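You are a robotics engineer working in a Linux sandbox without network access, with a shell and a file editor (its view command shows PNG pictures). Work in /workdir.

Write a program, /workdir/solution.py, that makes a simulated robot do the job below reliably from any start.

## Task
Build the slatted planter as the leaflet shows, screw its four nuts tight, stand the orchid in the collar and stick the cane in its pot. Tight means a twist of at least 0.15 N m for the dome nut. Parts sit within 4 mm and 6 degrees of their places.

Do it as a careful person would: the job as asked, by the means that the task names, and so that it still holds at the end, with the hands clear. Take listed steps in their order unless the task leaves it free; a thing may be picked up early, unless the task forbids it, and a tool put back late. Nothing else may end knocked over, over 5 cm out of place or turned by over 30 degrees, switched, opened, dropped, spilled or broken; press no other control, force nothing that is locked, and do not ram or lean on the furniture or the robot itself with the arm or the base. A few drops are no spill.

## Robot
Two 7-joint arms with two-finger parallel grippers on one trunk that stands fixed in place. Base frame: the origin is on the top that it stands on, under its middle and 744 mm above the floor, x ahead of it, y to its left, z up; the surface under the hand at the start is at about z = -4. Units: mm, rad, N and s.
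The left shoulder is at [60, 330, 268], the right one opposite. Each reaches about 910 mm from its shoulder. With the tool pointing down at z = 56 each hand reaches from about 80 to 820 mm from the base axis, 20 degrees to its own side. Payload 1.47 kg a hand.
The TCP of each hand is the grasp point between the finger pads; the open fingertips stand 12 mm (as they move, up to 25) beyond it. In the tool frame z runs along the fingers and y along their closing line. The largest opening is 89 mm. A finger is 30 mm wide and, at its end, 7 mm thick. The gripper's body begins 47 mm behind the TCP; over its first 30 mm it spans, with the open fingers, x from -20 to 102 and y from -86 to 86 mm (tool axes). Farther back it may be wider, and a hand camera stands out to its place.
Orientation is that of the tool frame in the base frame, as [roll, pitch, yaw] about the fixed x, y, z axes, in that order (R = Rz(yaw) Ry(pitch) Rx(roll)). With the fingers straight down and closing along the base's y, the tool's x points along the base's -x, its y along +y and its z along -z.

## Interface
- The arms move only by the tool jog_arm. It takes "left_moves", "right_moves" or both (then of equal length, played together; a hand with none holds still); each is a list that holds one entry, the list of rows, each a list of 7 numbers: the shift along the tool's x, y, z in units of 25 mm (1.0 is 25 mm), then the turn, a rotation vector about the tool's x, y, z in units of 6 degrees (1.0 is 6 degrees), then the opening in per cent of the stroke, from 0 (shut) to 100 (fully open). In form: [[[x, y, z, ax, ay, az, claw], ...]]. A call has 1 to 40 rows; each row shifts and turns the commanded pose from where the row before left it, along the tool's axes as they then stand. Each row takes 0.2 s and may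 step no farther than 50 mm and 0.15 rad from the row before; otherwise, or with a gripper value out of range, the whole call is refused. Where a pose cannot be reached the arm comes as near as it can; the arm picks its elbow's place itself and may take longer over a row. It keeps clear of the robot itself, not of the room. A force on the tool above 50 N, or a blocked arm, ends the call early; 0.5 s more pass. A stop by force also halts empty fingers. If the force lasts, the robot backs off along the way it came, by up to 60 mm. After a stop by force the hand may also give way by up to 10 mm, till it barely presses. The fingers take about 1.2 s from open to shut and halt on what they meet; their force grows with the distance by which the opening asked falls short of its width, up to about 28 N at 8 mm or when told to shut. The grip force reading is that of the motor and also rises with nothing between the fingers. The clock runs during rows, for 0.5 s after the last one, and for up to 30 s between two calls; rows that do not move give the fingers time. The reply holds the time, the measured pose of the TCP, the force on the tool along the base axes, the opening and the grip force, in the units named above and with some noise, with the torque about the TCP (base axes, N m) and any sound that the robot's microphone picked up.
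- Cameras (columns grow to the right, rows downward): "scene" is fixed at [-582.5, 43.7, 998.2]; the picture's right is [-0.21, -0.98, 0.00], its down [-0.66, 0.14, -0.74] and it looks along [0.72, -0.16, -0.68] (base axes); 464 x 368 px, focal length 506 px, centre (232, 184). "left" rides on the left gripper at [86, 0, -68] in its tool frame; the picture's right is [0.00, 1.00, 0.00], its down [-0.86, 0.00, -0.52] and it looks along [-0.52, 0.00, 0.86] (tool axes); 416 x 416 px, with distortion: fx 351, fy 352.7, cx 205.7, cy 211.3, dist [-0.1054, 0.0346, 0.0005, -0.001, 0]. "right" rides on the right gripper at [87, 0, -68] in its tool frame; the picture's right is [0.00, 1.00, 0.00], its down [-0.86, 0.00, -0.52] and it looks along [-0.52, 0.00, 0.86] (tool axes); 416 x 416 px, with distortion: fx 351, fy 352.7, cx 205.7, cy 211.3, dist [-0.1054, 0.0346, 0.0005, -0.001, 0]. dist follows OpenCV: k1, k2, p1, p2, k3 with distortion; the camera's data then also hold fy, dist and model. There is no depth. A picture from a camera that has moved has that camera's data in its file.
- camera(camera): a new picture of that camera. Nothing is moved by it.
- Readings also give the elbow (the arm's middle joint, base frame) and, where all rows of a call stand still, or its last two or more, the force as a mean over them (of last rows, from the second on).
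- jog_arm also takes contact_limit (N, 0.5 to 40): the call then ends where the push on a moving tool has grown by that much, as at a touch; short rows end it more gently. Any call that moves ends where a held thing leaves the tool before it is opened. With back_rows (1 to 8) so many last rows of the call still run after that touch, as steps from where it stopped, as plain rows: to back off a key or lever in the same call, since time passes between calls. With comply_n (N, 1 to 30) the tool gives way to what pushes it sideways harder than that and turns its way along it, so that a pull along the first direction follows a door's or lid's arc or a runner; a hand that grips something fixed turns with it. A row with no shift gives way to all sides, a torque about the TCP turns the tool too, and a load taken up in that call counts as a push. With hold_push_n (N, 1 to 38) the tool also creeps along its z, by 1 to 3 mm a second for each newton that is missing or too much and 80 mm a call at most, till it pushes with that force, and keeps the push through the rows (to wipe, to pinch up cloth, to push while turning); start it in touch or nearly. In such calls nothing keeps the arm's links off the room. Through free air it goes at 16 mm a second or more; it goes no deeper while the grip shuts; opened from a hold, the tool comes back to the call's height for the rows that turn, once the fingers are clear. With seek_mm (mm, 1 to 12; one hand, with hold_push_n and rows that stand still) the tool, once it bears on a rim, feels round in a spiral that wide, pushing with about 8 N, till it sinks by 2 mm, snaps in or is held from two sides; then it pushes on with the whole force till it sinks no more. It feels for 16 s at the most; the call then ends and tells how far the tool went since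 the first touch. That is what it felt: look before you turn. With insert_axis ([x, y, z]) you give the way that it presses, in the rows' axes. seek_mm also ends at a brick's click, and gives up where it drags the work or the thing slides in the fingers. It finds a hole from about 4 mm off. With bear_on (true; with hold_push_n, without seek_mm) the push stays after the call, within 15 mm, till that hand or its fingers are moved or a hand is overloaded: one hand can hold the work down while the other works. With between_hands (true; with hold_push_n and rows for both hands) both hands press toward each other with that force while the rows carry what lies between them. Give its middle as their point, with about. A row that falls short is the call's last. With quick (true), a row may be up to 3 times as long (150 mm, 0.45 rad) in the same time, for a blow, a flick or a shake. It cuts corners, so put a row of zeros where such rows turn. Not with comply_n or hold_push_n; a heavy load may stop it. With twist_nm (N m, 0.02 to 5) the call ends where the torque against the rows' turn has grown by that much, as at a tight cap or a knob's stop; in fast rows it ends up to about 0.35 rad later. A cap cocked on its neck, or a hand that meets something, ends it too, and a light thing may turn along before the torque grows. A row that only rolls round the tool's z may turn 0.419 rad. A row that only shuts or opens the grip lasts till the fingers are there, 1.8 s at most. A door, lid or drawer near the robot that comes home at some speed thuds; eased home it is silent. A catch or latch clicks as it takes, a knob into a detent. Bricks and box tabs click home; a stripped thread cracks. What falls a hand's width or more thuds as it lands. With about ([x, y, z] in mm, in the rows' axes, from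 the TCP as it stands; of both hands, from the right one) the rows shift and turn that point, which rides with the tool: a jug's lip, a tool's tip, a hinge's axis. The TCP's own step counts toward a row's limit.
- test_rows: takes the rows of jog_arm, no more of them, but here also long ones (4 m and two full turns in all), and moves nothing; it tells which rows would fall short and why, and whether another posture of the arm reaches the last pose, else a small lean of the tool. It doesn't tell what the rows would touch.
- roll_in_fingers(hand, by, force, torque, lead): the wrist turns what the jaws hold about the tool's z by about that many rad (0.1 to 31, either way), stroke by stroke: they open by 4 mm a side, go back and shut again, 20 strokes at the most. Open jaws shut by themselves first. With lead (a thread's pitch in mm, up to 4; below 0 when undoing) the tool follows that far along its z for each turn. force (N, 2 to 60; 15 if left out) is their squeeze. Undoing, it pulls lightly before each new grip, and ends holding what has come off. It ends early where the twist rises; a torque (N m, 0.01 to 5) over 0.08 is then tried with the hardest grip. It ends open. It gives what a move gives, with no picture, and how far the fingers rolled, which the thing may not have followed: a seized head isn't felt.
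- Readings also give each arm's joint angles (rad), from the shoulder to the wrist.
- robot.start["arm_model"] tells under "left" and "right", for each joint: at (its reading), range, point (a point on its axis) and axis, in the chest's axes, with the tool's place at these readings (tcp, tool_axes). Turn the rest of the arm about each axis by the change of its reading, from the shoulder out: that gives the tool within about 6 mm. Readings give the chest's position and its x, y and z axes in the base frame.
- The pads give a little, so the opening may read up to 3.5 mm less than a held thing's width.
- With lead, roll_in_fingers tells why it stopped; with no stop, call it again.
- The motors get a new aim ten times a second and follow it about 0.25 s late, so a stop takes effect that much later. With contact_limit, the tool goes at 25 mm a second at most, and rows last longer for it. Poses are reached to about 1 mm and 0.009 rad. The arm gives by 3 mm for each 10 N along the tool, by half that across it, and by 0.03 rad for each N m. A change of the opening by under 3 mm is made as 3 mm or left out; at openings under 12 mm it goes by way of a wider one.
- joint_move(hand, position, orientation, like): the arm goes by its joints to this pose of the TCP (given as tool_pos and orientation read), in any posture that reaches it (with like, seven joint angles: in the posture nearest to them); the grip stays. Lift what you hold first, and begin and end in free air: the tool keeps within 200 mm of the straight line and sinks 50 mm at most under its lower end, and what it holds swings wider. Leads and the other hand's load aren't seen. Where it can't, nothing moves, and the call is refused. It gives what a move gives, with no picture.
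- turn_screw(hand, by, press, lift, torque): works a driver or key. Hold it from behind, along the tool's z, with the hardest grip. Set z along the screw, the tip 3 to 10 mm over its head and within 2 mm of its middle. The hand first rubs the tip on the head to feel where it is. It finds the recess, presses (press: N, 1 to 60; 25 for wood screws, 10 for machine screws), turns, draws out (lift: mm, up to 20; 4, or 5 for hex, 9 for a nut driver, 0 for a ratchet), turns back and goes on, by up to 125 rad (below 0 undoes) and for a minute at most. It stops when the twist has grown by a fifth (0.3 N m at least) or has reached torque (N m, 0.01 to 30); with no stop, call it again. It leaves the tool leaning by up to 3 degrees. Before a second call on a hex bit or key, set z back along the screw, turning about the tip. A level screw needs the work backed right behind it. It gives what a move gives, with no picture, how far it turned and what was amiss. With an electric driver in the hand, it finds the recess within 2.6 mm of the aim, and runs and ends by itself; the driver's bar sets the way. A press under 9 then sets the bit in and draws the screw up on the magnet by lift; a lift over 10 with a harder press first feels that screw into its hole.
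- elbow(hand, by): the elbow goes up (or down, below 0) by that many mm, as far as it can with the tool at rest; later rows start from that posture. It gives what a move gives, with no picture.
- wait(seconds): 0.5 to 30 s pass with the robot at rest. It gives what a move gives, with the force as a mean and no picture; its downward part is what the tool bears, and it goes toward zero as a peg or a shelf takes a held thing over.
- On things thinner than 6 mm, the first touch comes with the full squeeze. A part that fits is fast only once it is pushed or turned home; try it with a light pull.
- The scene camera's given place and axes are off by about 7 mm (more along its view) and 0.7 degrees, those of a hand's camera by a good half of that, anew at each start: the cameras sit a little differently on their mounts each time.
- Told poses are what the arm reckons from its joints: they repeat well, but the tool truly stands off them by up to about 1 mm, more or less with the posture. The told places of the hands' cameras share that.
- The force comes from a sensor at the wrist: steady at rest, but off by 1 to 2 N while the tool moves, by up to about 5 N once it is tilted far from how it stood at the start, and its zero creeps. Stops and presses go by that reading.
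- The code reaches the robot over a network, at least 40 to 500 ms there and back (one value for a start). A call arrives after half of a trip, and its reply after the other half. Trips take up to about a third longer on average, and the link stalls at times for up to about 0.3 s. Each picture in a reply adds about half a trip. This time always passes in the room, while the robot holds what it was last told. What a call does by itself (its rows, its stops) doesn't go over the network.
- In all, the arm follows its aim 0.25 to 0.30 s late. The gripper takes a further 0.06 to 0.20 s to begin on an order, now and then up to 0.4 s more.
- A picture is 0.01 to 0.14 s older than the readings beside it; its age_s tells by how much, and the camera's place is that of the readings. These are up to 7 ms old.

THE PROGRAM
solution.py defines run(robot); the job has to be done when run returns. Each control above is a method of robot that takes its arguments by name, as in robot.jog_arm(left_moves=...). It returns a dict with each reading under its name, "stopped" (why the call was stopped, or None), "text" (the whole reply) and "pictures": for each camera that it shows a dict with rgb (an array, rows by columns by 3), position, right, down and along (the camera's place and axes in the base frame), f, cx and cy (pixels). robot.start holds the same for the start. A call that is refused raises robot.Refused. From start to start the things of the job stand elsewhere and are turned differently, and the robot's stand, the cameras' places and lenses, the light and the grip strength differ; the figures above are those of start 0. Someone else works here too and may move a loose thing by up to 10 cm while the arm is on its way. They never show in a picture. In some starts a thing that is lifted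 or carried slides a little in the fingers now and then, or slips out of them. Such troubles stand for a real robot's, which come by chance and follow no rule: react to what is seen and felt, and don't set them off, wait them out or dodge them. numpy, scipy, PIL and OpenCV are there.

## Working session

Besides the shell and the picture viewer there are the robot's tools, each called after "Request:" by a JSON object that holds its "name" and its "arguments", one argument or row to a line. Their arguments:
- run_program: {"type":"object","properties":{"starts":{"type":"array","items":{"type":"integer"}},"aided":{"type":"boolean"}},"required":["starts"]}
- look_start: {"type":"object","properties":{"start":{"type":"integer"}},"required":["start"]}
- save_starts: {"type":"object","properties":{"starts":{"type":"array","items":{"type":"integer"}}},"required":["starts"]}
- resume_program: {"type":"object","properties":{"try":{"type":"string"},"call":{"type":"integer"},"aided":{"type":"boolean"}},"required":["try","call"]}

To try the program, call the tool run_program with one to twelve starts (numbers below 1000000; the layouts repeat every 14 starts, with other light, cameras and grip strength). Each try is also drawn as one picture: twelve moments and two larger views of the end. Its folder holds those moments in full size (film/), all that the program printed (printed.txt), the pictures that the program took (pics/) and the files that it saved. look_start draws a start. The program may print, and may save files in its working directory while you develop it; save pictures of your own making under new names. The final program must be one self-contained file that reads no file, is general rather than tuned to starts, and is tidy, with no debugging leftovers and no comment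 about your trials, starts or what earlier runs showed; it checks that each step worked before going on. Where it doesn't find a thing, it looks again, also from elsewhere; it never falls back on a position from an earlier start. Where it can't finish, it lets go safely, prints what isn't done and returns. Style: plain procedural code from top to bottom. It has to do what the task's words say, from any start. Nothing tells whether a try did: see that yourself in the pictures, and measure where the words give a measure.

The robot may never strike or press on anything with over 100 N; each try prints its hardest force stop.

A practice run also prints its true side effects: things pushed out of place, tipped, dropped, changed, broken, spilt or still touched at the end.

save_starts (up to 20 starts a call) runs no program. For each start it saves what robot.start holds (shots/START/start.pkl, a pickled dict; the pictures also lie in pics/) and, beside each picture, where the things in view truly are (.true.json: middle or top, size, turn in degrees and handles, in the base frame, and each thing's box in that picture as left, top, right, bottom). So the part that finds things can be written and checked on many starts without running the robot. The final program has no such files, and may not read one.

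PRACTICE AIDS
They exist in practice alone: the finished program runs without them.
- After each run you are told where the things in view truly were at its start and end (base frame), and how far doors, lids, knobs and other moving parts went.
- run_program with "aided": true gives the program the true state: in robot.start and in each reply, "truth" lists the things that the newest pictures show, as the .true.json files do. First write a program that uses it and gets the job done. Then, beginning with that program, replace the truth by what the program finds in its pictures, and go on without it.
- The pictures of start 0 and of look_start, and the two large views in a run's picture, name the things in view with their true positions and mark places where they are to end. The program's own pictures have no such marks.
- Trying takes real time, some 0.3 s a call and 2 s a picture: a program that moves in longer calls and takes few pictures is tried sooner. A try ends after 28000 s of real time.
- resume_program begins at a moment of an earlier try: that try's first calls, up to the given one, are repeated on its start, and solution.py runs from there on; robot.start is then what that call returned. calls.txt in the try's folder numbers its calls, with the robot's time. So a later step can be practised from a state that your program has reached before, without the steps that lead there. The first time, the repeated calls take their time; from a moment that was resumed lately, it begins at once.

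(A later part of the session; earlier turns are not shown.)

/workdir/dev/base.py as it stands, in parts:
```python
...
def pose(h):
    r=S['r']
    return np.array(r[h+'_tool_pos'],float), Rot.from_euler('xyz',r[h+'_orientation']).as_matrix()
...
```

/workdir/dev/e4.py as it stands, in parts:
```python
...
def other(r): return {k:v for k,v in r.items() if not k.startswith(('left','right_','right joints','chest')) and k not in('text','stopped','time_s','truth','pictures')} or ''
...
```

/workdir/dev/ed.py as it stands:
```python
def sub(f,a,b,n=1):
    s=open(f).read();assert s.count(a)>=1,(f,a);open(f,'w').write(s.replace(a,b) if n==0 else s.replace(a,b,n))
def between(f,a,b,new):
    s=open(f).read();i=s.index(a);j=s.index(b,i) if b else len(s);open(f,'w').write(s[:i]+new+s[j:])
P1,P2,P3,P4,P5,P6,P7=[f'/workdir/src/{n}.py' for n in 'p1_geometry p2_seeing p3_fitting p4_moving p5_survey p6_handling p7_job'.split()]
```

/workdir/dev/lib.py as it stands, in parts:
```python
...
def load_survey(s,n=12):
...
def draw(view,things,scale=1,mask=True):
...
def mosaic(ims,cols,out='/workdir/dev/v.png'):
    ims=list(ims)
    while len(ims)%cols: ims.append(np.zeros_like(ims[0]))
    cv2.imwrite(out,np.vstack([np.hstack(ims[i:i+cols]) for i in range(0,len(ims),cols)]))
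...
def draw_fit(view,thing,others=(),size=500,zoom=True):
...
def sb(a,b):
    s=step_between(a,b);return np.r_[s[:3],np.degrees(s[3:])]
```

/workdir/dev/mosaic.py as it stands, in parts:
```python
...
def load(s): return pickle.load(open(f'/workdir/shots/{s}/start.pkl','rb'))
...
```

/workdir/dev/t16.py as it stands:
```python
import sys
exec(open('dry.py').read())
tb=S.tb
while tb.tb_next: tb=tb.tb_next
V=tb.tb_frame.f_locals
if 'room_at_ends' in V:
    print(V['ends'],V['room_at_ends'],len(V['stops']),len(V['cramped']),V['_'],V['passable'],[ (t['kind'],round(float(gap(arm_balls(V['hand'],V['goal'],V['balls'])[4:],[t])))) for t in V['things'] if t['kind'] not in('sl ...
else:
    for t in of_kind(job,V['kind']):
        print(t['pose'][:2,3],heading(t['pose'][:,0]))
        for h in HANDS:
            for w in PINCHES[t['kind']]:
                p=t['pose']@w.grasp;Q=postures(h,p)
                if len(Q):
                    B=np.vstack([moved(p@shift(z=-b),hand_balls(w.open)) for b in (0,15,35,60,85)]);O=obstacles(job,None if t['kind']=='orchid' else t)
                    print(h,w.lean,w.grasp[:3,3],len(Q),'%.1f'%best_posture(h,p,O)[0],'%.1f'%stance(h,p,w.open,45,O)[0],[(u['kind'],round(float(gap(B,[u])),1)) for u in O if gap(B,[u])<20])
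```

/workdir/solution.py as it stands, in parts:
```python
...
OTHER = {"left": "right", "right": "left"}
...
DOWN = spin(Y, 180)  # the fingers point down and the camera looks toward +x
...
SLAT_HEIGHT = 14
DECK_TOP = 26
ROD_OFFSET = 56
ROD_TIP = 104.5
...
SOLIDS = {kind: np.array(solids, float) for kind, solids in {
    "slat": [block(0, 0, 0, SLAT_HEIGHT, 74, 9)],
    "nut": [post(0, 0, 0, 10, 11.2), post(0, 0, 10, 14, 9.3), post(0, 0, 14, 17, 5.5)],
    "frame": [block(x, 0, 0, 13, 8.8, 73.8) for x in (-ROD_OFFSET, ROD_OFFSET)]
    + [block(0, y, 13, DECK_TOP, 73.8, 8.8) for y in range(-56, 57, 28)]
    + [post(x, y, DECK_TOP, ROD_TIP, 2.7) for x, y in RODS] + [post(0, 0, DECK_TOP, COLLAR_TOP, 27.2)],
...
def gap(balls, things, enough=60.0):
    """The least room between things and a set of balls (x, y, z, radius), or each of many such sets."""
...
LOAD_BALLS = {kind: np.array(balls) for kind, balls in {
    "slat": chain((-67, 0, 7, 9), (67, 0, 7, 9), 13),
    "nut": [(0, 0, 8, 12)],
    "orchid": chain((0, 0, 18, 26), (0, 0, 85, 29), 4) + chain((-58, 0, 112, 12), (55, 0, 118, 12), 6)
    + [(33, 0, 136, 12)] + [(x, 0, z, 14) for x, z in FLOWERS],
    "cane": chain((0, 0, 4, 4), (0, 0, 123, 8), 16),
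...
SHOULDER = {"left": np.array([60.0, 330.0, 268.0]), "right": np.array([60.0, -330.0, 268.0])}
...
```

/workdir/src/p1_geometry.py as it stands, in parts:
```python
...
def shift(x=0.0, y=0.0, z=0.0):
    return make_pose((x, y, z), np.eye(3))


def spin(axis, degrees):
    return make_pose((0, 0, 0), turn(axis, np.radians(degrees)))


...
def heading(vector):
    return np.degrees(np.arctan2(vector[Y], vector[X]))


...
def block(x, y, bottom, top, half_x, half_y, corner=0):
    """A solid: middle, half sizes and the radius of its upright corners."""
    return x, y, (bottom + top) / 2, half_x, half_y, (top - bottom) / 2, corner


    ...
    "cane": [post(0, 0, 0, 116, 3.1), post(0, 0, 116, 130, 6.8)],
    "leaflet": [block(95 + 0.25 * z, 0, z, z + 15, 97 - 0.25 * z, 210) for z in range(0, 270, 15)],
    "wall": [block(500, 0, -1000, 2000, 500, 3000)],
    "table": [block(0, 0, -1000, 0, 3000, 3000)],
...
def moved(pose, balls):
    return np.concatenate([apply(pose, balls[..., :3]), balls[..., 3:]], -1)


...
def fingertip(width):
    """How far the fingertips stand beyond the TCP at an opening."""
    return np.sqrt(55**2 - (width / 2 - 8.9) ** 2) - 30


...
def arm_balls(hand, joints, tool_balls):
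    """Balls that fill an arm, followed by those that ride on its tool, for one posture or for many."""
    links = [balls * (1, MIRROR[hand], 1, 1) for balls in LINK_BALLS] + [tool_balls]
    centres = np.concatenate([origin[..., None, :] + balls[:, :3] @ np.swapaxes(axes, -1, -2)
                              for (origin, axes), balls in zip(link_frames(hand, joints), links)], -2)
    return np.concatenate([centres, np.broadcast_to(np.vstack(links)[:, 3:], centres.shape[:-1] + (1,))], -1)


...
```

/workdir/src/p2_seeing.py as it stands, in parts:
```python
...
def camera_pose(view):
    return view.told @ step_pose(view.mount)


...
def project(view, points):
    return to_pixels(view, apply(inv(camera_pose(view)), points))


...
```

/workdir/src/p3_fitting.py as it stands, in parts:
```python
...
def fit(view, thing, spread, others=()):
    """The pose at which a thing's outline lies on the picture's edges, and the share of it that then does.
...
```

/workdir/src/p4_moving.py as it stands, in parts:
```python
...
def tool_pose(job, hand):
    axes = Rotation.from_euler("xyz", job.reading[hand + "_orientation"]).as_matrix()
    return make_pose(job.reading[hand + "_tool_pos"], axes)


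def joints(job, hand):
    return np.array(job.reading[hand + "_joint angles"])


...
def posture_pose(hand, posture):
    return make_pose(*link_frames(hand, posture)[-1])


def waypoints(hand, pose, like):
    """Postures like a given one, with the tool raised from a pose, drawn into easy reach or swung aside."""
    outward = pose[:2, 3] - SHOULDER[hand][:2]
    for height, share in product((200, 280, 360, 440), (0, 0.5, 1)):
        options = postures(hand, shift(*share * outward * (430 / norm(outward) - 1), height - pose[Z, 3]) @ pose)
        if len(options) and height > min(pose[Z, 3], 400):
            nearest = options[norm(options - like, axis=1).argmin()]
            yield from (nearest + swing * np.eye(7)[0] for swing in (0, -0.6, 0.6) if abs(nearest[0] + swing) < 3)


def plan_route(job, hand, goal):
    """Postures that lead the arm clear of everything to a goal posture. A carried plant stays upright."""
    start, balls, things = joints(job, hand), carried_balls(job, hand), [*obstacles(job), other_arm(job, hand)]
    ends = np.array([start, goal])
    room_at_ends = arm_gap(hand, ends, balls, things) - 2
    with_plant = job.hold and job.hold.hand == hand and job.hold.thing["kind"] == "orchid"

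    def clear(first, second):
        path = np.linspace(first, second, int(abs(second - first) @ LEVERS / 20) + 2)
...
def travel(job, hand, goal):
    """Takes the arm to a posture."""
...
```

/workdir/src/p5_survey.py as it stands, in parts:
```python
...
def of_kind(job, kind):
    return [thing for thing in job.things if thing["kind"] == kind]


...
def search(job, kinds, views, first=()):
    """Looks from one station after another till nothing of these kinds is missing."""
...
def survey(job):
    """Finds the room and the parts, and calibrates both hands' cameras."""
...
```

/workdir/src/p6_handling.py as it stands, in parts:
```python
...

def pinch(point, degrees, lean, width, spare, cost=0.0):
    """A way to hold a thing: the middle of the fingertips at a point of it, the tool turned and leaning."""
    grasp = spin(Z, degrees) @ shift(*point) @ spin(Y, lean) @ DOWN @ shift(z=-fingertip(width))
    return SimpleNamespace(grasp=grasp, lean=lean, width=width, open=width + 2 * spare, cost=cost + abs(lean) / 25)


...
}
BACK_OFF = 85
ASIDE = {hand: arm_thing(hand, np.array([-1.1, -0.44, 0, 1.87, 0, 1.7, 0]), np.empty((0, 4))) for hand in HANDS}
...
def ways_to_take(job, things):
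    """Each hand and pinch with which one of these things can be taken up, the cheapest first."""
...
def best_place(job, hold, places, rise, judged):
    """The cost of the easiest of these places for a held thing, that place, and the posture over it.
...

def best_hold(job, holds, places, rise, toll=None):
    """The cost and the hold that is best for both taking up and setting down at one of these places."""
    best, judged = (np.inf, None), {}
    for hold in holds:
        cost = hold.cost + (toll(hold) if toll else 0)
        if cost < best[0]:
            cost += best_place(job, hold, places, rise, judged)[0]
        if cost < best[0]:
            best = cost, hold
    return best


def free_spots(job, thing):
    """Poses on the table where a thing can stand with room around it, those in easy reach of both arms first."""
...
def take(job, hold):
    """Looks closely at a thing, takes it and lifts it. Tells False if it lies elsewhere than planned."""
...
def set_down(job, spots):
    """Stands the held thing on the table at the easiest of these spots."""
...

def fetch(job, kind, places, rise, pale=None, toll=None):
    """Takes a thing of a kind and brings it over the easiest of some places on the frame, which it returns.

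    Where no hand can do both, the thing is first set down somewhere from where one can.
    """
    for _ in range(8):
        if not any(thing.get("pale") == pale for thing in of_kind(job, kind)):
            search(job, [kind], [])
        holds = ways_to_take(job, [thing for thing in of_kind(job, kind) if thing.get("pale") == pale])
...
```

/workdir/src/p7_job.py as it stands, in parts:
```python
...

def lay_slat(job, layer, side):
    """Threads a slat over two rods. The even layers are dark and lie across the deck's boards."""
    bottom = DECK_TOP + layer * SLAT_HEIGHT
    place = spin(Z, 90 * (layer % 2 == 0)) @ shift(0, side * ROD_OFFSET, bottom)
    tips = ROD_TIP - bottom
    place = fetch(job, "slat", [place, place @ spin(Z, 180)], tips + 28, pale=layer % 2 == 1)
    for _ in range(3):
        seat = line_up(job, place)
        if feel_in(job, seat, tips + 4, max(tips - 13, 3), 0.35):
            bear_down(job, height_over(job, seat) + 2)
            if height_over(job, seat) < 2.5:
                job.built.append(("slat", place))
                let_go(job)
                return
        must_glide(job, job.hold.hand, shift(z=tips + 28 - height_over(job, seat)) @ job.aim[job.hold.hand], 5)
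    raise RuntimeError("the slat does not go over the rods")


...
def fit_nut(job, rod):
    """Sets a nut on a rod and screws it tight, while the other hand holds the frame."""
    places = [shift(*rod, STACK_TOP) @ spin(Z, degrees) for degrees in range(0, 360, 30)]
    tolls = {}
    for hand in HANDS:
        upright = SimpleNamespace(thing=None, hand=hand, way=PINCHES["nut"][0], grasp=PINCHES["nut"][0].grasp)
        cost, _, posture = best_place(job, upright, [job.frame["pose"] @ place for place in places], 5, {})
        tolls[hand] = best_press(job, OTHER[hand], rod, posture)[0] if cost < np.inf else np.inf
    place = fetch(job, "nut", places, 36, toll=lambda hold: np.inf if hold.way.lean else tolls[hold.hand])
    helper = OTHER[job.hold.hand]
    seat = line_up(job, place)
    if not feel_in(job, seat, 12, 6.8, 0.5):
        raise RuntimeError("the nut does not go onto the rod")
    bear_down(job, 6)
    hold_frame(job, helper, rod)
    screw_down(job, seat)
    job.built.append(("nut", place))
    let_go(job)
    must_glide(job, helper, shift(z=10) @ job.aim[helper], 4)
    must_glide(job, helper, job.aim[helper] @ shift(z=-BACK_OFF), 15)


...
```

```bash
cd /workdir/dev && python3 - <<'E'
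from ed import *
between(P4,'def waypoints(','def plan_route','''def waypoints(hand, pose, like):
    """Postures like a given one, with the tool backed off from a pose, raised, drawn into easy reach or swung aside."""
    outward = pose[:2, 3] - SHOULDER[hand][:2]
    poses = [pose @ shift(z=-back) for back in (50, 110, 180)]
    poses += [shift(*share * outward * (430 / norm(outward) - 1), height - pose[Z, 3]) @ pose
              for height in (200, 280, 360, 440) for share in (0, 0.5, 1) if height > min(pose[Z, 3], 400)]
    for options in filter(len, (postures(hand, each) for each in poses)):
        nearest = options[norm(options - like, axis=1).argmin()]
        yield from (nearest + swing * np.eye(7)[0] for swing in (0, -0.6, 0.6) if abs(nearest[0] + swing) < 3)


''')
between(P6,'def pinch(','BACK_OFF =','''def pinch(point, degrees, lean, width, spare=7, cost=0.0, fits=True):
    """A way to hold a thing: the middle of the fingertips at a point of it, the tool turned and leaning.

    Some only serve to move the thing on the table, not to fit it.
    """
    grasp = spin(Z, degrees) @ shift(*point) @ spin(Y, lean) @ DOWN @ shift(z=-fingertip(width))
    return SimpleNamespace(grasp=grasp, lean=lean, width=width, open=width + 2 * spare, cost=cost + abs(lean) / 25, fits=fits)


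def low_pinch(offset, degrees, lean, width, **options):
    """A pinch whose lowest corner stays just over the table."""
    return pinch((offset, 0, 2.8 + 16 * np.sin(np.radians(abs(lean)))), degrees, lean, width, **options)


PINCHES = {
    "slat": [low_pinch(offset, degrees, lean, 18, cost=abs(offset - 9) / 20, fits=offset < 30)
             for offset in (9, 22, -8, 50) for degrees in (0, 180) for lean in (0, 15, 30, 45, -15)],
    "nut": [low_pinch(offset, degrees, lean, 22, fits=not lean)
            for degrees in range(0, 360, 30) for offset, lean in ((0, 0), (-11, 20), (-10, 40))],
    "orchid": [pinch((x, 0, z), degrees, lean, 55, 6) for x, z, degrees, lean in (
        (5.8, 90, 180, -20), (6.4, 93.6, 180, -40), (-6.4, 93.6, 0, 45), (-3.5, 74, 75, 60), (-3.5, 74, -75, 60))]
    + [pinch((-10, 0, 56), degrees, 75, 47, 10, fits=False) for degrees in range(0, 360, 20)],
    "cane": [pinch((offset, 0, 116), degrees, lean, 13.6, 8, cost=0.5 * (offset > 0), fits=lean < 40)
             for degrees in range(0, 360, 30) for offset, lean in ((-7, 0), (-7, -20), (7, 0), (7, 30), (0, 60))],
}
''')
sub(P6,'''def best_hold(job, holds, places, rise, toll=None):''','''def best_hold(job, holds, places, rise, toll=lambda hold: 0):''')
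sub(P6,'(toll(hold) if toll else 0)','toll(hold)')
between(P6,'def fetch(',None,'''def move_aside(job, thing):
    """Moves a thing to a free spot, if a hand can take it. Tells whether one could."""
    for _ in range(3):
        spots = free_spots(job, thing)[:60:3]
        hold = best_hold(job, ways_to_take(job, [thing]), spots, 45)[1]
        if not hold:
            break
        if take(job, hold):
            set_down(job, spots)
            return True
    return False


def fetch(job, kind, places, rise, pale=None, hand_costs=None):
    """Takes a thing of a kind and brings it over the easiest of some places on the frame, which it returns.

    Where no hand can do both, the thing is first set down somewhere from where one can.
    """
    def toll(hold):
        return (hand_costs or {}).get(hold.hand, 0) if hold.way.fits else np.inf

    for _ in range(8):
        if not any(thing.get("pale") == pale for thing in of_kind(job, kind)):
            search(job, [kind], [])
        wanted = [thing for thing in of_kind(job, kind) if thing.get("pale") == pale]
        holds = ways_to_take(job, wanted)
        if not holds:
            in_the_way = [other for other in job.things if other["kind"] in ("slat", "nut", "orchid")
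                          and gap(moved(other["pose"], LOAD_BALLS[other["kind"]]), wanted) < 50]
            if any(move_aside(job, other) for other in in_the_way):
                continue
            raise RuntimeError(f"no {kind} is within reach")
        targets = [job.frame["pose"] @ place for place in places]
        cost, hold = best_hold(job, holds, targets, rise, toll)
        halt = None
        if cost > 8:
            for spot in free_spots(job, holds[0].thing)[:45:3]:
                first, first_hold = best_hold(job, holds, [spot], 45)
                if first + 3 < cost:
                    onward = ways_to_take(job, [dict(first_hold.thing, pose=spot)])
                    second = best_hold(job, onward, targets, rise, toll)[0]
                    if first + second + 1 < cost:
                        cost, hold, halt = first + second + 1, first_hold, spot
        if not hold:
            raise RuntimeError(f"no hand can bring a {kind} to its place")
        job.failures.append((id(hold.thing), hold.hand, id(hold.way)))
        taken = take(job, hold)
        if taken and halt is None:
            planned = SimpleNamespace(**{**vars(hold), "grasp": hold.way.grasp})
            cost, target, over = best_place(job, planned, targets, rise, {})
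            if cost == np.inf:
                raise RuntimeError(f"the {kind} cannot be brought to its place")
            travel(job, hold.hand, over)
            return inv(job.frame["pose"]) @ target
        if taken:
            set_down(job, [halt])
        job.failures.pop()
    raise RuntimeError(f"the {kind} could not be fetched")


''')
between(P7,'def lay_slat','    for _ in range(3):','''def slat_place(layer, side):
    """The even layers are dark and lie across the deck's boards."""
    return spin(Z, 90 * (layer % 2 == 0)) @ shift(0, side * ROD_OFFSET, DECK_TOP + layer * SLAT_HEIGHT)


def make_room(job):
    """Moves the parts away that the fingers could not get at beside the finished planter."""
    finished = dict(job.frame, parts=[("slat", slat_place(layer, side)) for layer in range(5) for side in (-1, 1)])
    for thing in of_kind(job, "slat") + of_kind(job, "nut"):
        if gap(moved(thing["pose"], LOAD_BALLS[thing["kind"]]), [finished]) < 55:
            later = SimpleNamespace(**{**vars(job), "things": [*job.things, finished]})
            if not any(hold.cost < 6 for hold in ways_to_take(later, [thing])):
                move_aside(job, thing)


def lay_slat(job, layer, side):
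    """Threads a slat over two rods."""
    if layer < 3 and side < 0:
        make_room(job)
    place = slat_place(layer, side)
    tips = ROD_TIP - place[Z, 3]
    place = fetch(job, "slat", [place, place @ spin(Z, 180)], tips + 28, pale=layer % 2 == 1)
''')
sub(P7,'toll=lambda hold: np.inf if hold.way.lean else tolls[hold.hand]','hand_costs=tolls')
E
sed -i "s/,V\['passable'\]//" t16.py
export OMP_NUM_THREADS=1; (timeout 560 python3 dry.py 3 8 0 4 6 1 2 > o1.txt 2>&1 &  timeout 560 python3 dry.py 5 7 9 10 11 12 13 > o2.txt 2>&1; wait); cat o1.txt o2.txt | tr -d '\n' | sed 's/total [0-9]*s/&\n/g; s/   */ /g; s/a nut//g'
```

```text
3 l1.2/0[5,3s] l1.3/0[4,2s] l1.2/0[4,3s] l1.3/0[3,2s] r1.5/0[6,2s] r1.7/0[3,1s] r1.7/0[3,1s] r1.3/0[3,1s] l1.7/0[5,1s] l2.1/0[3,0s]  l1.1/0 turn[210, 30] press1.0[4,2s] FAIL : the right arm has no clear way ['l1.2/0'] total 19s
8 r1.2/0[4,3s] r1.3/0[3,2s] r1.2/0[4,2s] r1.2/0[4,1s] r1.3/0[2,2s] l1.4/0[5,1s] l1.3/0[3,1s] r3.8/0[8,1s] l1.4/0[5,1s] r2.0/15[5,0s]  r1.2/0 turn[90, 150] press1.0[4,2s]  r1.2/0 turn[60, 150] press0.9[7,2s]  l1.3/0 turn[180, 30] press1.3[8,2s]  l1.3/0 turn[180, 60] press2.9[7,1s] the orchid r1.8/-20[6,1s] the cane r0.1/0[2,1s] total 22s
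0 r1.2/0[4,3s] r1.2/0[3,2s] r1.2/0[3,2s] r1.2/0[4,1s] r1.2/0[2,2s] r1.3/0[3,1s] r1.8/0[3,1s] r3.2/15[4,0s] r2.3/15[2,1s] r2.9/15[3,1s]  r1.2/0 turn[90, 150] press0.9[5,2s]  r2.2/0 turn[90, 150] press0.8[7,2s]  l3.7/0 turn[30, 210] press0.9[6,2s]  r2.4/0 turn[120, 120] press2.6[5,1s] the orchid r7.2/75 r1.6/-20[10,1s] the cane r0.9/-20[2,0s] total 24s
4 l1.2/0[5,3s] l1.3/0[3,2s] l1.3/0[5,1s] l1.6/0[3,1s] l1.4/0[3,1s] l1.8/0[3,1s] l1.2/0[3,0s] r3.2/45[5,0s] r2.1/15[3,1s] l2.3/-15[6,0s]  r1.4/0 turn[120, 120] press0.8[8,2s]  r1.2/0 turn[120, 120] press0.9[6,2s]  l1.1/0 turn[60, 180] press0.9[6,2s]  r1.8/0 turn[120, 120] press2.4[5,1s] FAIL the orchid: no orchid is within reach [] total 19s
6 l1.2/0[3,3s] r1.9/-15[7,3s] r1.7/-15[4,2s] r2.1/15[4,1s] l1.5/0[6,2s] r2.0/-15[7,1s] r1.7/0[4,1s] r3.6/30[4,1s] l1.8/0[5,1s] l4.3/15 r1.9/-15[9,5s]  r1.2/0 turn[120, 120] press0.9[4,2s]  r1.2/0 turn[0, 150] press0.9[7,2s]  l1.2/0 turn[60, 180] press1.0[7,2s]  r3.7/0 turn[30, 120] press2.4[9,10s] the orchid r1.7/-20[7,1s] the cane r0.1/0[4,1s] total 39s
1 l1.2/0[5,4s] l1.2/0[3,2s] r1.4/0[5,3s] l1.8/0[5,1s] l1.3/0[2,3s] l1.7/0[4,2s] l1.9/-15[3,1s] r3.5/0[8,1s] r1.3/0[2,1s] r2.1/-15[3,0s]  r1.2/0 turn[150, 60] press1.0[5,3s]  l1.2/0 turn[60, 150] press1.3[7,2s]  l3.6/0 turn[90, 150] press1.8[10,2s]  l5.3/0 turn[90, 150] press1.1[9,2s] the orchid r2.2/-20[6,1s] the cane r0.4/0[3,1s] total 28s
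2 l1.3/0[4,4s] l1.5/0[4,3s] l1.2/0[3,2s] l1.3/0[3,1s] l1.3/0[4,3s] r1.9/-15[5,1s] r1.7/0[4,1s] r2.5/15[4,1s] r2.6/0[3,1s] l4.3/45[6,1s]  r1.4/0 turn[150, 90] press1.2[10,3s]  l1.2/0 turn[30, 210] press1.1[7,2s]  l2.0/0 turn[30, 180] press0.9[7,2s]  r1.9/0 turn[180, 60] press1.1[8,2s] the orchid r1.7/-20[6,1s] the cane r0.0/0[4,1s] total 29s
5 r1.2/0[4,3s] r1.2/0[3,2s] r1.2/0[5,2s] r1.2/0[6,2s] l1.4/0[4,2s] r1.9/0[5,1s] l1.4/0[6,1s] r3.1/30[5,1s] r1.8/15[2,1s] FAIL a slat of layer 5: no slat is within reach [] total 17s
7 l1.2/0[4,3s] l1.2/0[3,2s] l1.6/0[4,2s] r3.3/-15[6,1s] r1.3/0[2,2s] l1.5/0[5,1s] l3.8/-15[3,1s] r4.7/0[8,1s] r1.8/-15[3,1s] r2.5/15[3,1s]  r1.2/0 turn[60, 180] press0.9[5,2s]  l1.1/0 turn[150, 90] press1.0[5,2s]  r1.2/0 turn[30, 180] press1.0[8,2s]  l2.5/0 turn[150, 90] press2.0[10,2s] the orchid r2.3/-20[8,1s] the cane r0.5/0[2,1s] total 24s
9 l1.2/0[4,3s] l1.3/0[3,2s] l1.3/0[4,2s] l1.3/0[2,1s] r1.5/0[6,2s] r1.8/-15[3,1s] l1.5/0[6,1s] r2.0/0[6,1s] r1.8/0[4,1s] r1.3/0[3,1s] FAIL : the left arm has no clear way ['r1.2/0'] total 18s
10 l1.4/0 l1.2/0[9,5s] l1.2/0[3,2s] l1.2/0[4,2s] r1.4/0[5,1s] l1.5/0[5,3s] r1.4/0[6,1s] r1.4/0[3,1s] r3.7/15[5,0s] r1.3/0[2,1s] r3.1/15[2,0s]  l1.6/0 turn[150, 90] press1.8[6,2s]  r1.2/0 turn[30, 180] press0.9[7,2s]  l1.4/0 turn[150, 90] press1.0[6,2s]  l3.2/40 l1.2/0 turn[150, 90] press1.4[8,11s] the orchid r1.7/-20[7,1s] the cane r0.1/0[2,1s] total 35s
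11 l1.2/0[4,4s] l1.4/0[4,2s] r1.4/0[5,3s] r1.7/-15[3,1s] r1.6/0[2,3s] r1.8/0[2,1s] r3.2/30[3,1s] l3.3/0[7,1s] l1.2/0[2,1s] l3.1/15[3,1s]  r1.4/0 turn[150, 90] press0.8[7,3s]  r1.2/0 turn[150, 90] press0.9[6,2s]  l2.0/0 turn[60, 150] press1.1[5,2s]  r2.0/0 l1.4/0 turn[60, 180] press0.9[13,10s] the orchid r1.8/-20[6,1s] the cane r0.0/0[4,1s] total 35s
12 l1.2/0[4,4s] r1.4/0[6,3s] r1.3/0[4,3s] r1.3/0[4,1s] r1.6/0[2,2s] r1.5/0[2,1s] l2.1/15[6,1s] r3.7/0[8,1s] r1.9/0[3,1s] r3.1/15[4,1s]  r1.2/0 turn[90, 150] press2.3[6,3s]  r1.2/0 turn[90, 150] press1.5[9,3s]  l1.1/0 turn[180, 60] press0.9[7,2s]  l1.2/0 turn[150, 90] press0.9[5,2s] the orchid r1.9/-20[6,1s] the cane r0.2/0[2,1s] total 28s
13 l2.3/-15 l1.2/0[9,5s] l1.2/0[3,1s] l1.2/0[3,2s] r1.4/0[5,2s] l1.4/0[4,2s] l1.6/0[3,1s] l2.0/-15[3,1s] r2.1/15[6,1s] l2.1/0[5,1s] l1.2/0[3,0s]  r1.9/0 turn[180, 60] press0.8[7,2s]  l1.2/0 turn[90, 150] press1.7[8,2s]  l1.3/0 turn[120, 120] press0.8[10,2s]  l1.9/0 turn[120, 120] press0.9[10,2s] the orchid r1.7/-20[5,1s] the cane l0.3/0[5,1s] total 26s
```

```bash
cd /workdir/dev && cat >> t16.py <<'E'
if 'room_at_ends' in V:
    h=V['hand'];g=V['goal'];p=posture_pose(h,g);print('other',joints(job,OTHER[h]),tool_pose(job,OTHER[h])[:3,3],job.frame['pose'][:3,3])
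    for q in waypoints(h,p,g):
        B=arm_balls(h,q,V['balls']);print(q,posture_pose(h,q)[:3,3].round(),[(t['kind'],round(float(gap(B[4:],[t]))),int(gap(B[4:,None],[t]).argmin())) for t in V['things'] if gap(B[4:],[t])<25])
E
python3 t16.py 3 | tail -n +2 | head -40; python3 t16.py 4 | tail -n +6;  python3 t16.py 5 | tail -n +2 | head -30
```

```text
   a nut l1.1/0 turn[210, 30] press1.0[4,2s] FAIL a nut: the right arm has no clear way ['l1.2/0'] total 20s
[[-1.15 -0.44 -0.11  1.88 -0.05  1.7   0.05]
 [ 1.4   0.7  -0.08  1.37 -0.76  1.47  0.57]] [58.   23.84] 106 32 79 [('table', 60), ('trunk', 57), ('wall', 60), ('leaflet', 60), ('frame', 60), ('cane', 60), ('holder', 60), ('orchid', 60), ('arm', 26)] [[  0.54   0.54   0.65 355.55]
 [  0.84  -0.35  -0.41 188.49]
 [ -0.     0.77  -0.64 173.6 ]
 [  0.     0.     0.     1.  ]]
other [ 0.39  0.33  0.11  1.95 -0.05  0.87 -1.15] [527.84  78.45 119.76] [478. 140.  -4.]
[ 1.44  0.72 -0.05  1.24 -0.75  1.6   0.55] [323. 209. 206.] [('arm', -21, 17)]
[ 0.84  0.72 -0.05  1.24 -0.75  1.6   0.55] [582. -34. 206.] [('arm', -75, 18)]
[ 2.04  0.72 -0.05  1.24 -0.75  1.6   0.55] [-27. 264. 206.] [('trunk', -48, 9), ('arm', 7, 66)]
[ 1.5   0.8  -0.02  1.   -0.75  1.77  0.49] [285. 234. 244.] [('trunk', 23, 11), ('arm', -68, 18)]
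[ 0.9   0.8  -0.02  1.   -0.75  1.77  0.49] [564.   9. 244.] [('arm', -65, 88)]
[ 2.1   0.8  -0.02  1.   -0.75  1.77  0.49] [-73. 262. 244.] [('trunk', -40, 9)]
[ 1.4   0.67 -0.07  1.35 -0.77  1.51  0.54] [356. 188. 200.] [('arm', 14, 17)]
[ 0.8   0.67 -0.07  1.35 -0.77  1.51  0.54] [597. -69. 200.] [('leaflet', 23, 159), ('arm', -84, 17)]
[ 2.    0.67 -0.07  1.35 -0.77  1.51  0.54] [ 11. 265. 200.] [('trunk', -61, 10), ('arm', -31, 66)]
[ 1.49  0.39 -0.12  1.76 -0.76  1.43  0.66] [314. 116. 200.] [('arm', 7, 17)]
[ 0.89  0.39 -0.12  1.76 -0.76  1.43  0.66] [ 522. -105.  200.] [('arm', -54, 17)]
[ 2.09  0.39 -0.12  1.76 -0.76  1.43  0.66] [ 18. 182. 200.] [('trunk', -42, 10), ('arm', 18, 159)]
[ 1.6   0.16 -0.17  2.08 -0.76  1.41  0.75] [273.  44. 200.] [('trunk', 13, 13)]
[ 1.    0.16 -0.17  2.08 -0.76  1.41  0.75] [ 447. -142.  200.] [('arm', 22, 159)]
[ 2.2   0.16 -0.17  2.08 -0.76  1.41  0.75] [ 25.  99. 200.] [('trunk', 6, 160)]
[ 1.43  0.62 -0.11  1.22 -0.75  1.64  0.41] [356. 188. 280.] [('arm', -10, 15)]
[ 0.83  0.62 -0.11  1.22 -0.75  1.64  0.41] [597. -69. 280.] [('arm', -52, 158)]
[ 2.03  0.62 -0.11  1.22 -0.75  1.64  0.41] [ 11. 265. 280.] [('trunk', -64, 10), ('arm', -46, 41)]
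[ 1.5   0.32 -0.12  1.66 -0.76  1.58  0.54] [314. 116. 280.] [('arm', 7, 17)]
[ 0.9   0.32 -0.12  1.66 -0.76  1.58  0.54] [ 522. -105.  280.] [('arm', -12, 158)]
[ 2.1   0.32 -0.12  1.66 -0.76  1.58  0.54] [ 18. 182. 280.] [('trunk', -23, 10), ('arm', 23, 48)]
[ 1.47  0.06 -0.01  1.98 -0.76  1.59  0.64] [273.  44. 280.] [('trunk', 9, 13)]
[ 0.87  0.06 -0.01  1.98 -0.76  1.59  0.64] [ 447. -142.  280.] []
[ 2.07  0.06 -0.01  1.98 -0.76  1.59  0.64] [ 25.  99. 280.] [('trunk', 2, 14)]
[ 1.45  0.64 -0.14  0.99 -0.75  1.79  0.25] [356. 188. 360.] [('arm', -59, 17)]
[ 0.85  0.64 -0.14  0.99 -0.75  1.79  0.25] [597. -69. 360.] [('arm', 4, 156)]
[ 2.05  0.64 -0.14  0.99 -0.75  1.79  0.25] [ 11. 265. 360.] [('trunk', -59, 10), ('arm', -18, 96)]
[ 1.45  0.29 -0.04  1.48 -0.78  1.74  0.42] [314. 116. 360.] [('trunk', 23, 12), ('arm', -28, 17)]
[ 0.85  0.29 -0.04  1.48 -0.78  1.74  0.42] [ 522. -105.  360.] []
[ 2.05  0.29 -0.04  1.48 -0.78  1.74  0.42] [ 18. 182. 360.] [('trunk', -13, 10), ('arm', 22, 117)]
[ 2.41  0.03 -0.95  1.82 -0.75  1.73  0.5 ] [273.  44. 360.] [('trunk', 2, 13)]
[ 1.81  0.03 -0.95  1.82 -0.75  1.73  0.5 ] [ 447. -142.  360.] []
[ 1.54  0.33 -0.15  1.23 -0.79  1.89  0.25] [314. 116. 440.] [('trunk', 13, 12), ('arm', -34, 159)]
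[862. 328.] 41.0
left 75 [ 2.13 12.06 61.96] 31 inf inf [('wall', -28.1), ('leaflet', -26.1), ('orchid', 9.5)]
left 75 [-2.13 12.06 61.96] 141 inf inf [('leaflet', -52.1), ('orchid', 9.5)]
left 75 [-6.12 10.6  61.96] 618 inf inf [('leaflet', -51.7), ('orchid', 9.5)]
left 75 [-9.38  7.87 61.96] 288 inf inf [('leaflet', -16.4), ('orchid', 9.5)]
left 75 [-11.5    4.19  61.96] 645 inf inf [('leaflet', 6.5), ('orchid', -2.0)]
left 75 [-12.24   0.    61.96] 133 0.5 inf [('cane', 17.6), ('orchid', -20.9)]
[565. -99.] 96.00000000000001
left 0 [ 9.   0.  27.8] 87 0.0 inf [('table', 2.6), ('leaflet', -6.5), ('frame', -1.5)]
left 15 [15.47  0.   31.09] 106 0.0 inf [('table', 3.3), ('leaflet', -4.6), ('frame', -3.5)]
left 30 [21.5   0.   32.45] 253 0.1 inf [('table', 3.8), ('leaflet', -5.0), ('frame', -13.3)]
left 45 [26.68  0.   31.79] 284 0.4 inf [('table', 4.0), ('leaflet', -4.2), ('frame', -10.0)]
left -15 [ 2.53  0.   31.09] 96 0.0 inf [('table', 3.3), ('leaflet', -5.2), ('frame', 0.5)]
left 0 [-9.   0.  27.8] 91 0.1 inf [('table', 2.6), ('leaflet', -6.9), ('frame', 0.4)]
left 15 [-15.47   0.    31.09] 43 0.1 inf [('table', 3.3), ('leaflet', -5.2), ('frame', 2.3)]
left -15 [-2.53  0.   31.09] 104 0.1 inf [('table', 3.3), ('leaflet', -5.0), ('frame', -1.6)]
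left 0 [22.   0.  27.8] 90 0.0 inf [('table', 2.6), ('leaflet', -5.9), ('frame', -2.9)]
left 15 [28.47  0.   31.09] 105 0.0 inf [('table', 3.3), ('leaflet', -4.1), ('frame', -8.0)]
left 30 [34.5   0.   32.45] 241 0.1 inf [('table', 3.8), ('leaflet', -4.3), ('frame', -7.5)]
left 45 [39.68  0.   31.79] 295 0.4 inf [('table', 4.0), ('leaflet', -3.5), ('frame', -5.2)]
left -15 [15.53  0.   31.09] 101 0.0 inf [('table', 3.3), ('leaflet', -5.1), ('frame', -0.9)]
left 0 [-22.    0.   27.8] 95 0.1 inf [('table', 2.6), ('leaflet', -6.9), ('frame', 1.7)]
left -15 [-15.53   0.    31.09] 98 0.1 inf [('table', 3.3), ('leaflet', -5.2), ('frame', -0.3)]
left 0 [-8.   0.  27.8] 91 0.0 inf [('table', 2.6), ('leaflet', -6.9), ('frame', 0.3)]
left 15 [-1.53  0.   31.09] 104 0.0 inf [('table', 3.3), ('leaflet', -5.0), ('frame', -1.7)]
left 30 [ 4.5   0.   32.45] 214 0.1 inf [('table', 3.8), ('leaflet', -5.9), ('frame', -4.8)]
left 45 [ 9.68  0.   31.79] 277 0.3 inf [('table', 4.0), ('leaflet', -5.1), ('frame', -7.1)]
left -15 [-14.47   0.    31.09] 50 0.0 inf [('table', 3.3), ('leaflet', -5.2), ('frame', 2.2)]
left 0 [ 8.  -0.  27.8] 87 0.1 inf [('table', 2.6), ('leaflet', -6.5), ('frame', -1.4)]
left 15 [ 1.53 -0.   31.09] 96 0.1 inf [('table', 3.3), ('leaflet', -5.2), ('frame', 0.6)]
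left -15 [14.47 -0.   31.09] 106 0.1 inf [('table', 3.3), ('leaflet', -4.6), ('frame', -3.4)]
left 0 [50.   0.  27.8] 96 0.0 inf [('table', 2.6), ('leaflet', -4.6), ('frame', -12.9)]
left 15 [56.47  0.   31.09] 116 0.0 inf [('table', 3.3), ('leaflet', -3.0), ('frame', -7.8)]
left 30 [62.5   0.   32.45] 228 0.2 inf [('table', 3.8), ('leaflet', -2.9), ('frame', 5.4)]
left 45 [67.68  0.   31.79] 292 0.4 inf [('table', 4.0), ('leaflet', -2.1), ('frame', 17.2)]
left -15 [43.53  0.   31.09] 95 0.0 inf [('table', 3.3), ('leaflet', -4.5), ('frame', -3.8)]
left 0 [-50.    0.   27.8] 97 0.1 inf [('table', 2.6), ('leaflet', -6.9), ('frame', 0.9)]
```

```bash
cd /workdir/dev && cat > t17.py <<'E'
from lib import *
L=pickle.load(open('layouts.pkl','rb'));ims=[]
for s,pt in((4,(800,300,50)),(5,(565,-99,0))):
    job,V,T=load_survey(s,99);things=L[s][0]
    print([(t['kind'],t['pose'][:2,3],heading(t['pose'][:,0])) for t in things if t['kind'] in('leaflet','wall')],len(V))
    def sc(v):
        u=project(v,np.array(pt,float));return norm(u-208)+norm(camera_pose(v)[:3,3]-pt)*.3
    for v in sorted(V,key=sc)[:2]:
        SOLIDS['lf']=SOLIDS['leaflet'][[0,17]]
        ims.append(draw(v,[dict(t,kind='lf') for t in things if t['kind']=='leaflet'],1.6,False))
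mosaic(ims,2)
E
python3 t17.py
```

```text
[('wall', array([502.46, 544.32]), np.float64(97.00000000000001)), ('leaflet', array([530., 320.]), np.float64(96.00000000000001))] 18
[('wall', array([ 799.25, -110.74]), np.float64(5.000000000000001)), ('leaflet', array([ 602., -128.]), np.float64(3.0000000000000004))] 24
```

View /workdir/dev/v.png

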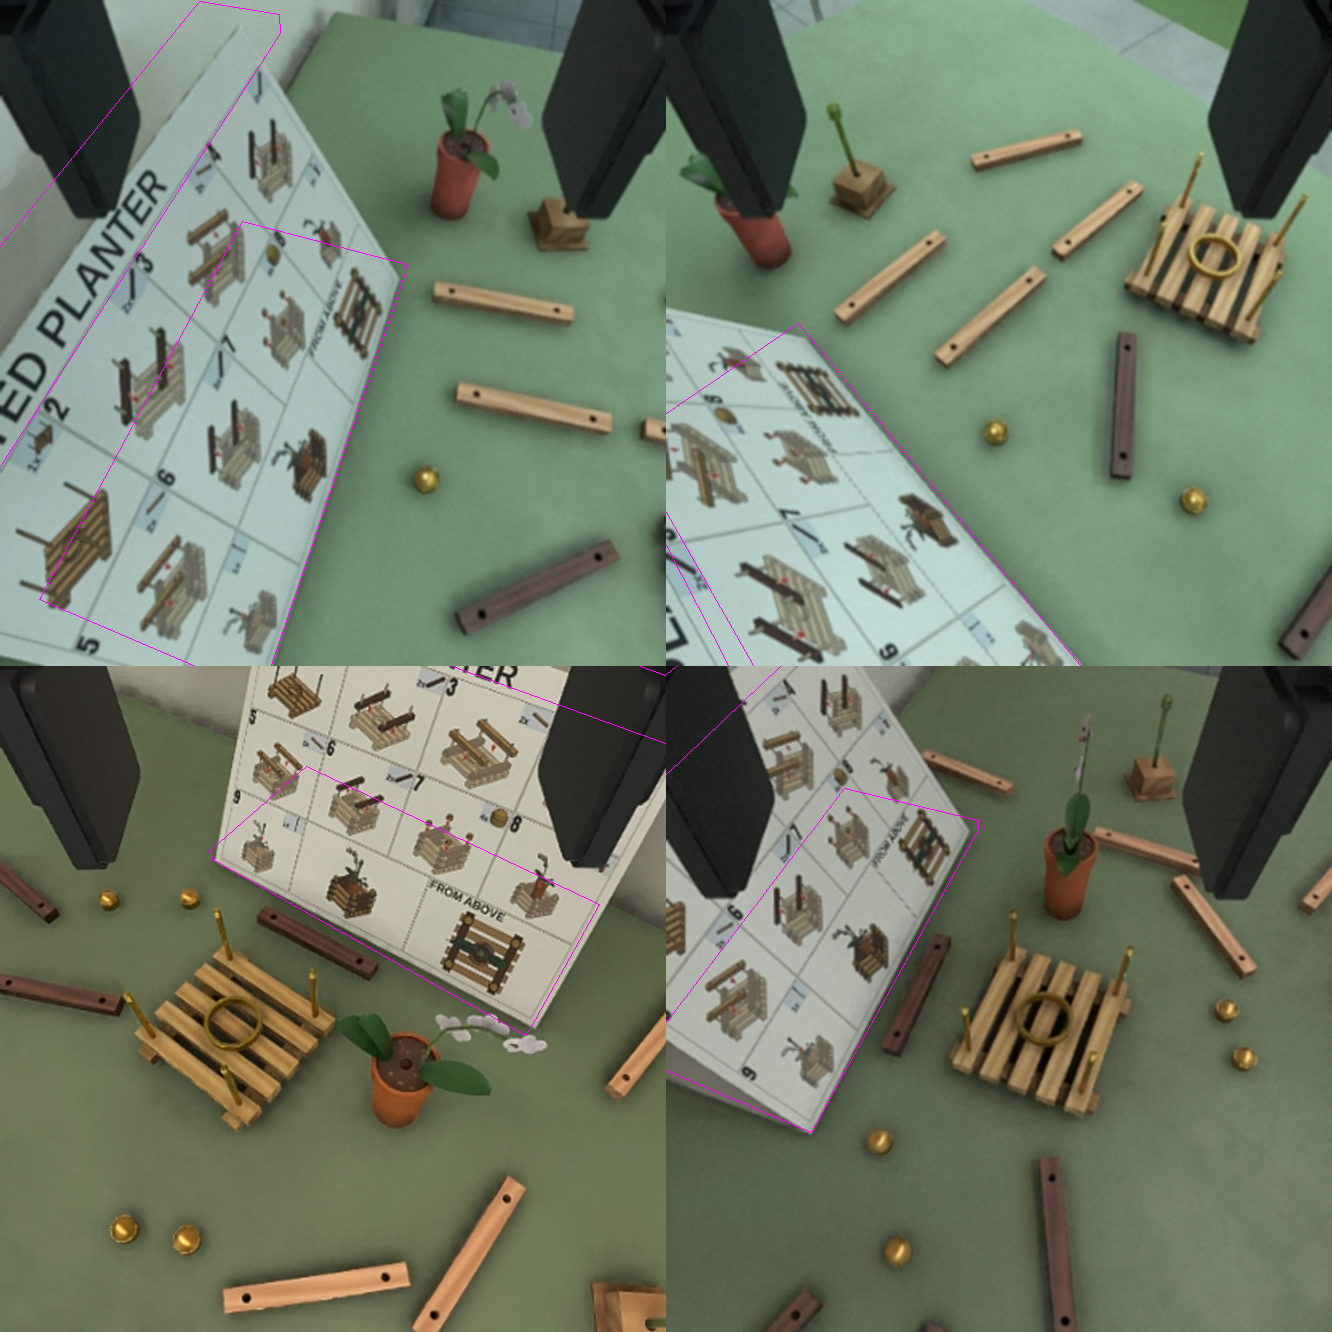

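```bash
cd /workdir/dev && python3 - <<'E'
from ed import *
sub(P1,'''    "leaflet": [block(95 + 0.25 * z, 0, z, z + 15, 97 - 0.25 * z, 210) for z in range(0, 270, 15)],
''','''    "leaflet": [block(97 + 0.26 * z, 0, z - 50, z, 95 - 0.26 * z, 205, 1) for z in range(50, 250, 50)],
    "sheet": [block(0.5, 0, 0, 297, 0.5, 210)],
''')
E
cat > t18.py <<'E'
from lib import *
L=pickle.load(open('layouts.pkl','rb'));ims=[]
for s in (0,4,5,8,13):
    job,V,T=load_survey(s,12);lf=[t for t in L[s][0] if t['kind']=='leaflet'][0];lf['parts']=[('sheet',spin(Y,27))]
    d=pickle.load(open(glob.glob(f'/workdir/runs/00[56]_start{s}/survey.pkl')[0],'rb'))
    print(s,lf['pose'][:2,3],[(t['centre'],t['size'],t['yaw'],t['tilt']) for t in d['truth'] if 'leaflet' in t['name']])
    R=[]
    for v in V:
        t0=time.time();p,sh=fit(v,lf,(6,10,2,.3,.5,1.5));R.append((sh,p,v))
        if sh>.3: print('  %.2f'%sh,sb(lf['pose'],p),'%.1f'%(time.time()-t0))
    sh,p,v=max(R,key=lambda r:r[0]);ims.append(draw_fit(v,dict(lf,pose=p),size=416,zoom=False))
mosaic(ims,3)
E
python3 t18.py
```

```text
0 [618. -56.] []Traceback (most recent call last):
  File "/workdir/dev/t18.py", line 9, in <module>
    t0=time.time();p,sh=fit(v,lf,(6,10,2,.3,.5,1.5));R.append((sh,p,v))
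                        ~~~^^^^^^^^^^^^^^^^^^^^^^^^^
  File "/workdir/src/p3_fitting.py", line 113, in fit
    edges = visible_outline(view, thing, others)
  File "/workdir/src/p3_fitting.py", line 56, in visible_outline
    edges = np.vstack([apply(part["pose"], outline(part["kind"], apply(inv(part["pose"]), eye)))
                                           ~~~~~~~^^^^^^^^^^^^^^^^^^^^^^^^^^^^^^^^^^^^^^^^^^^^^
  File "/workdir/src/p3_fitting.py", line 50, in outline
    return np.vstack(edges)
           ~~~~~~~~~^^^^^^^
    return _nx.concatenate(arrs, 0, dtype=dtype, casting=casting)
           ~~~~~~~~~~~~~~~^^^^^^^^^^^^^^^^^^^^^^^^^^^^^^^^^^^^^^^
ValueError: need at least one array to concatenate
```

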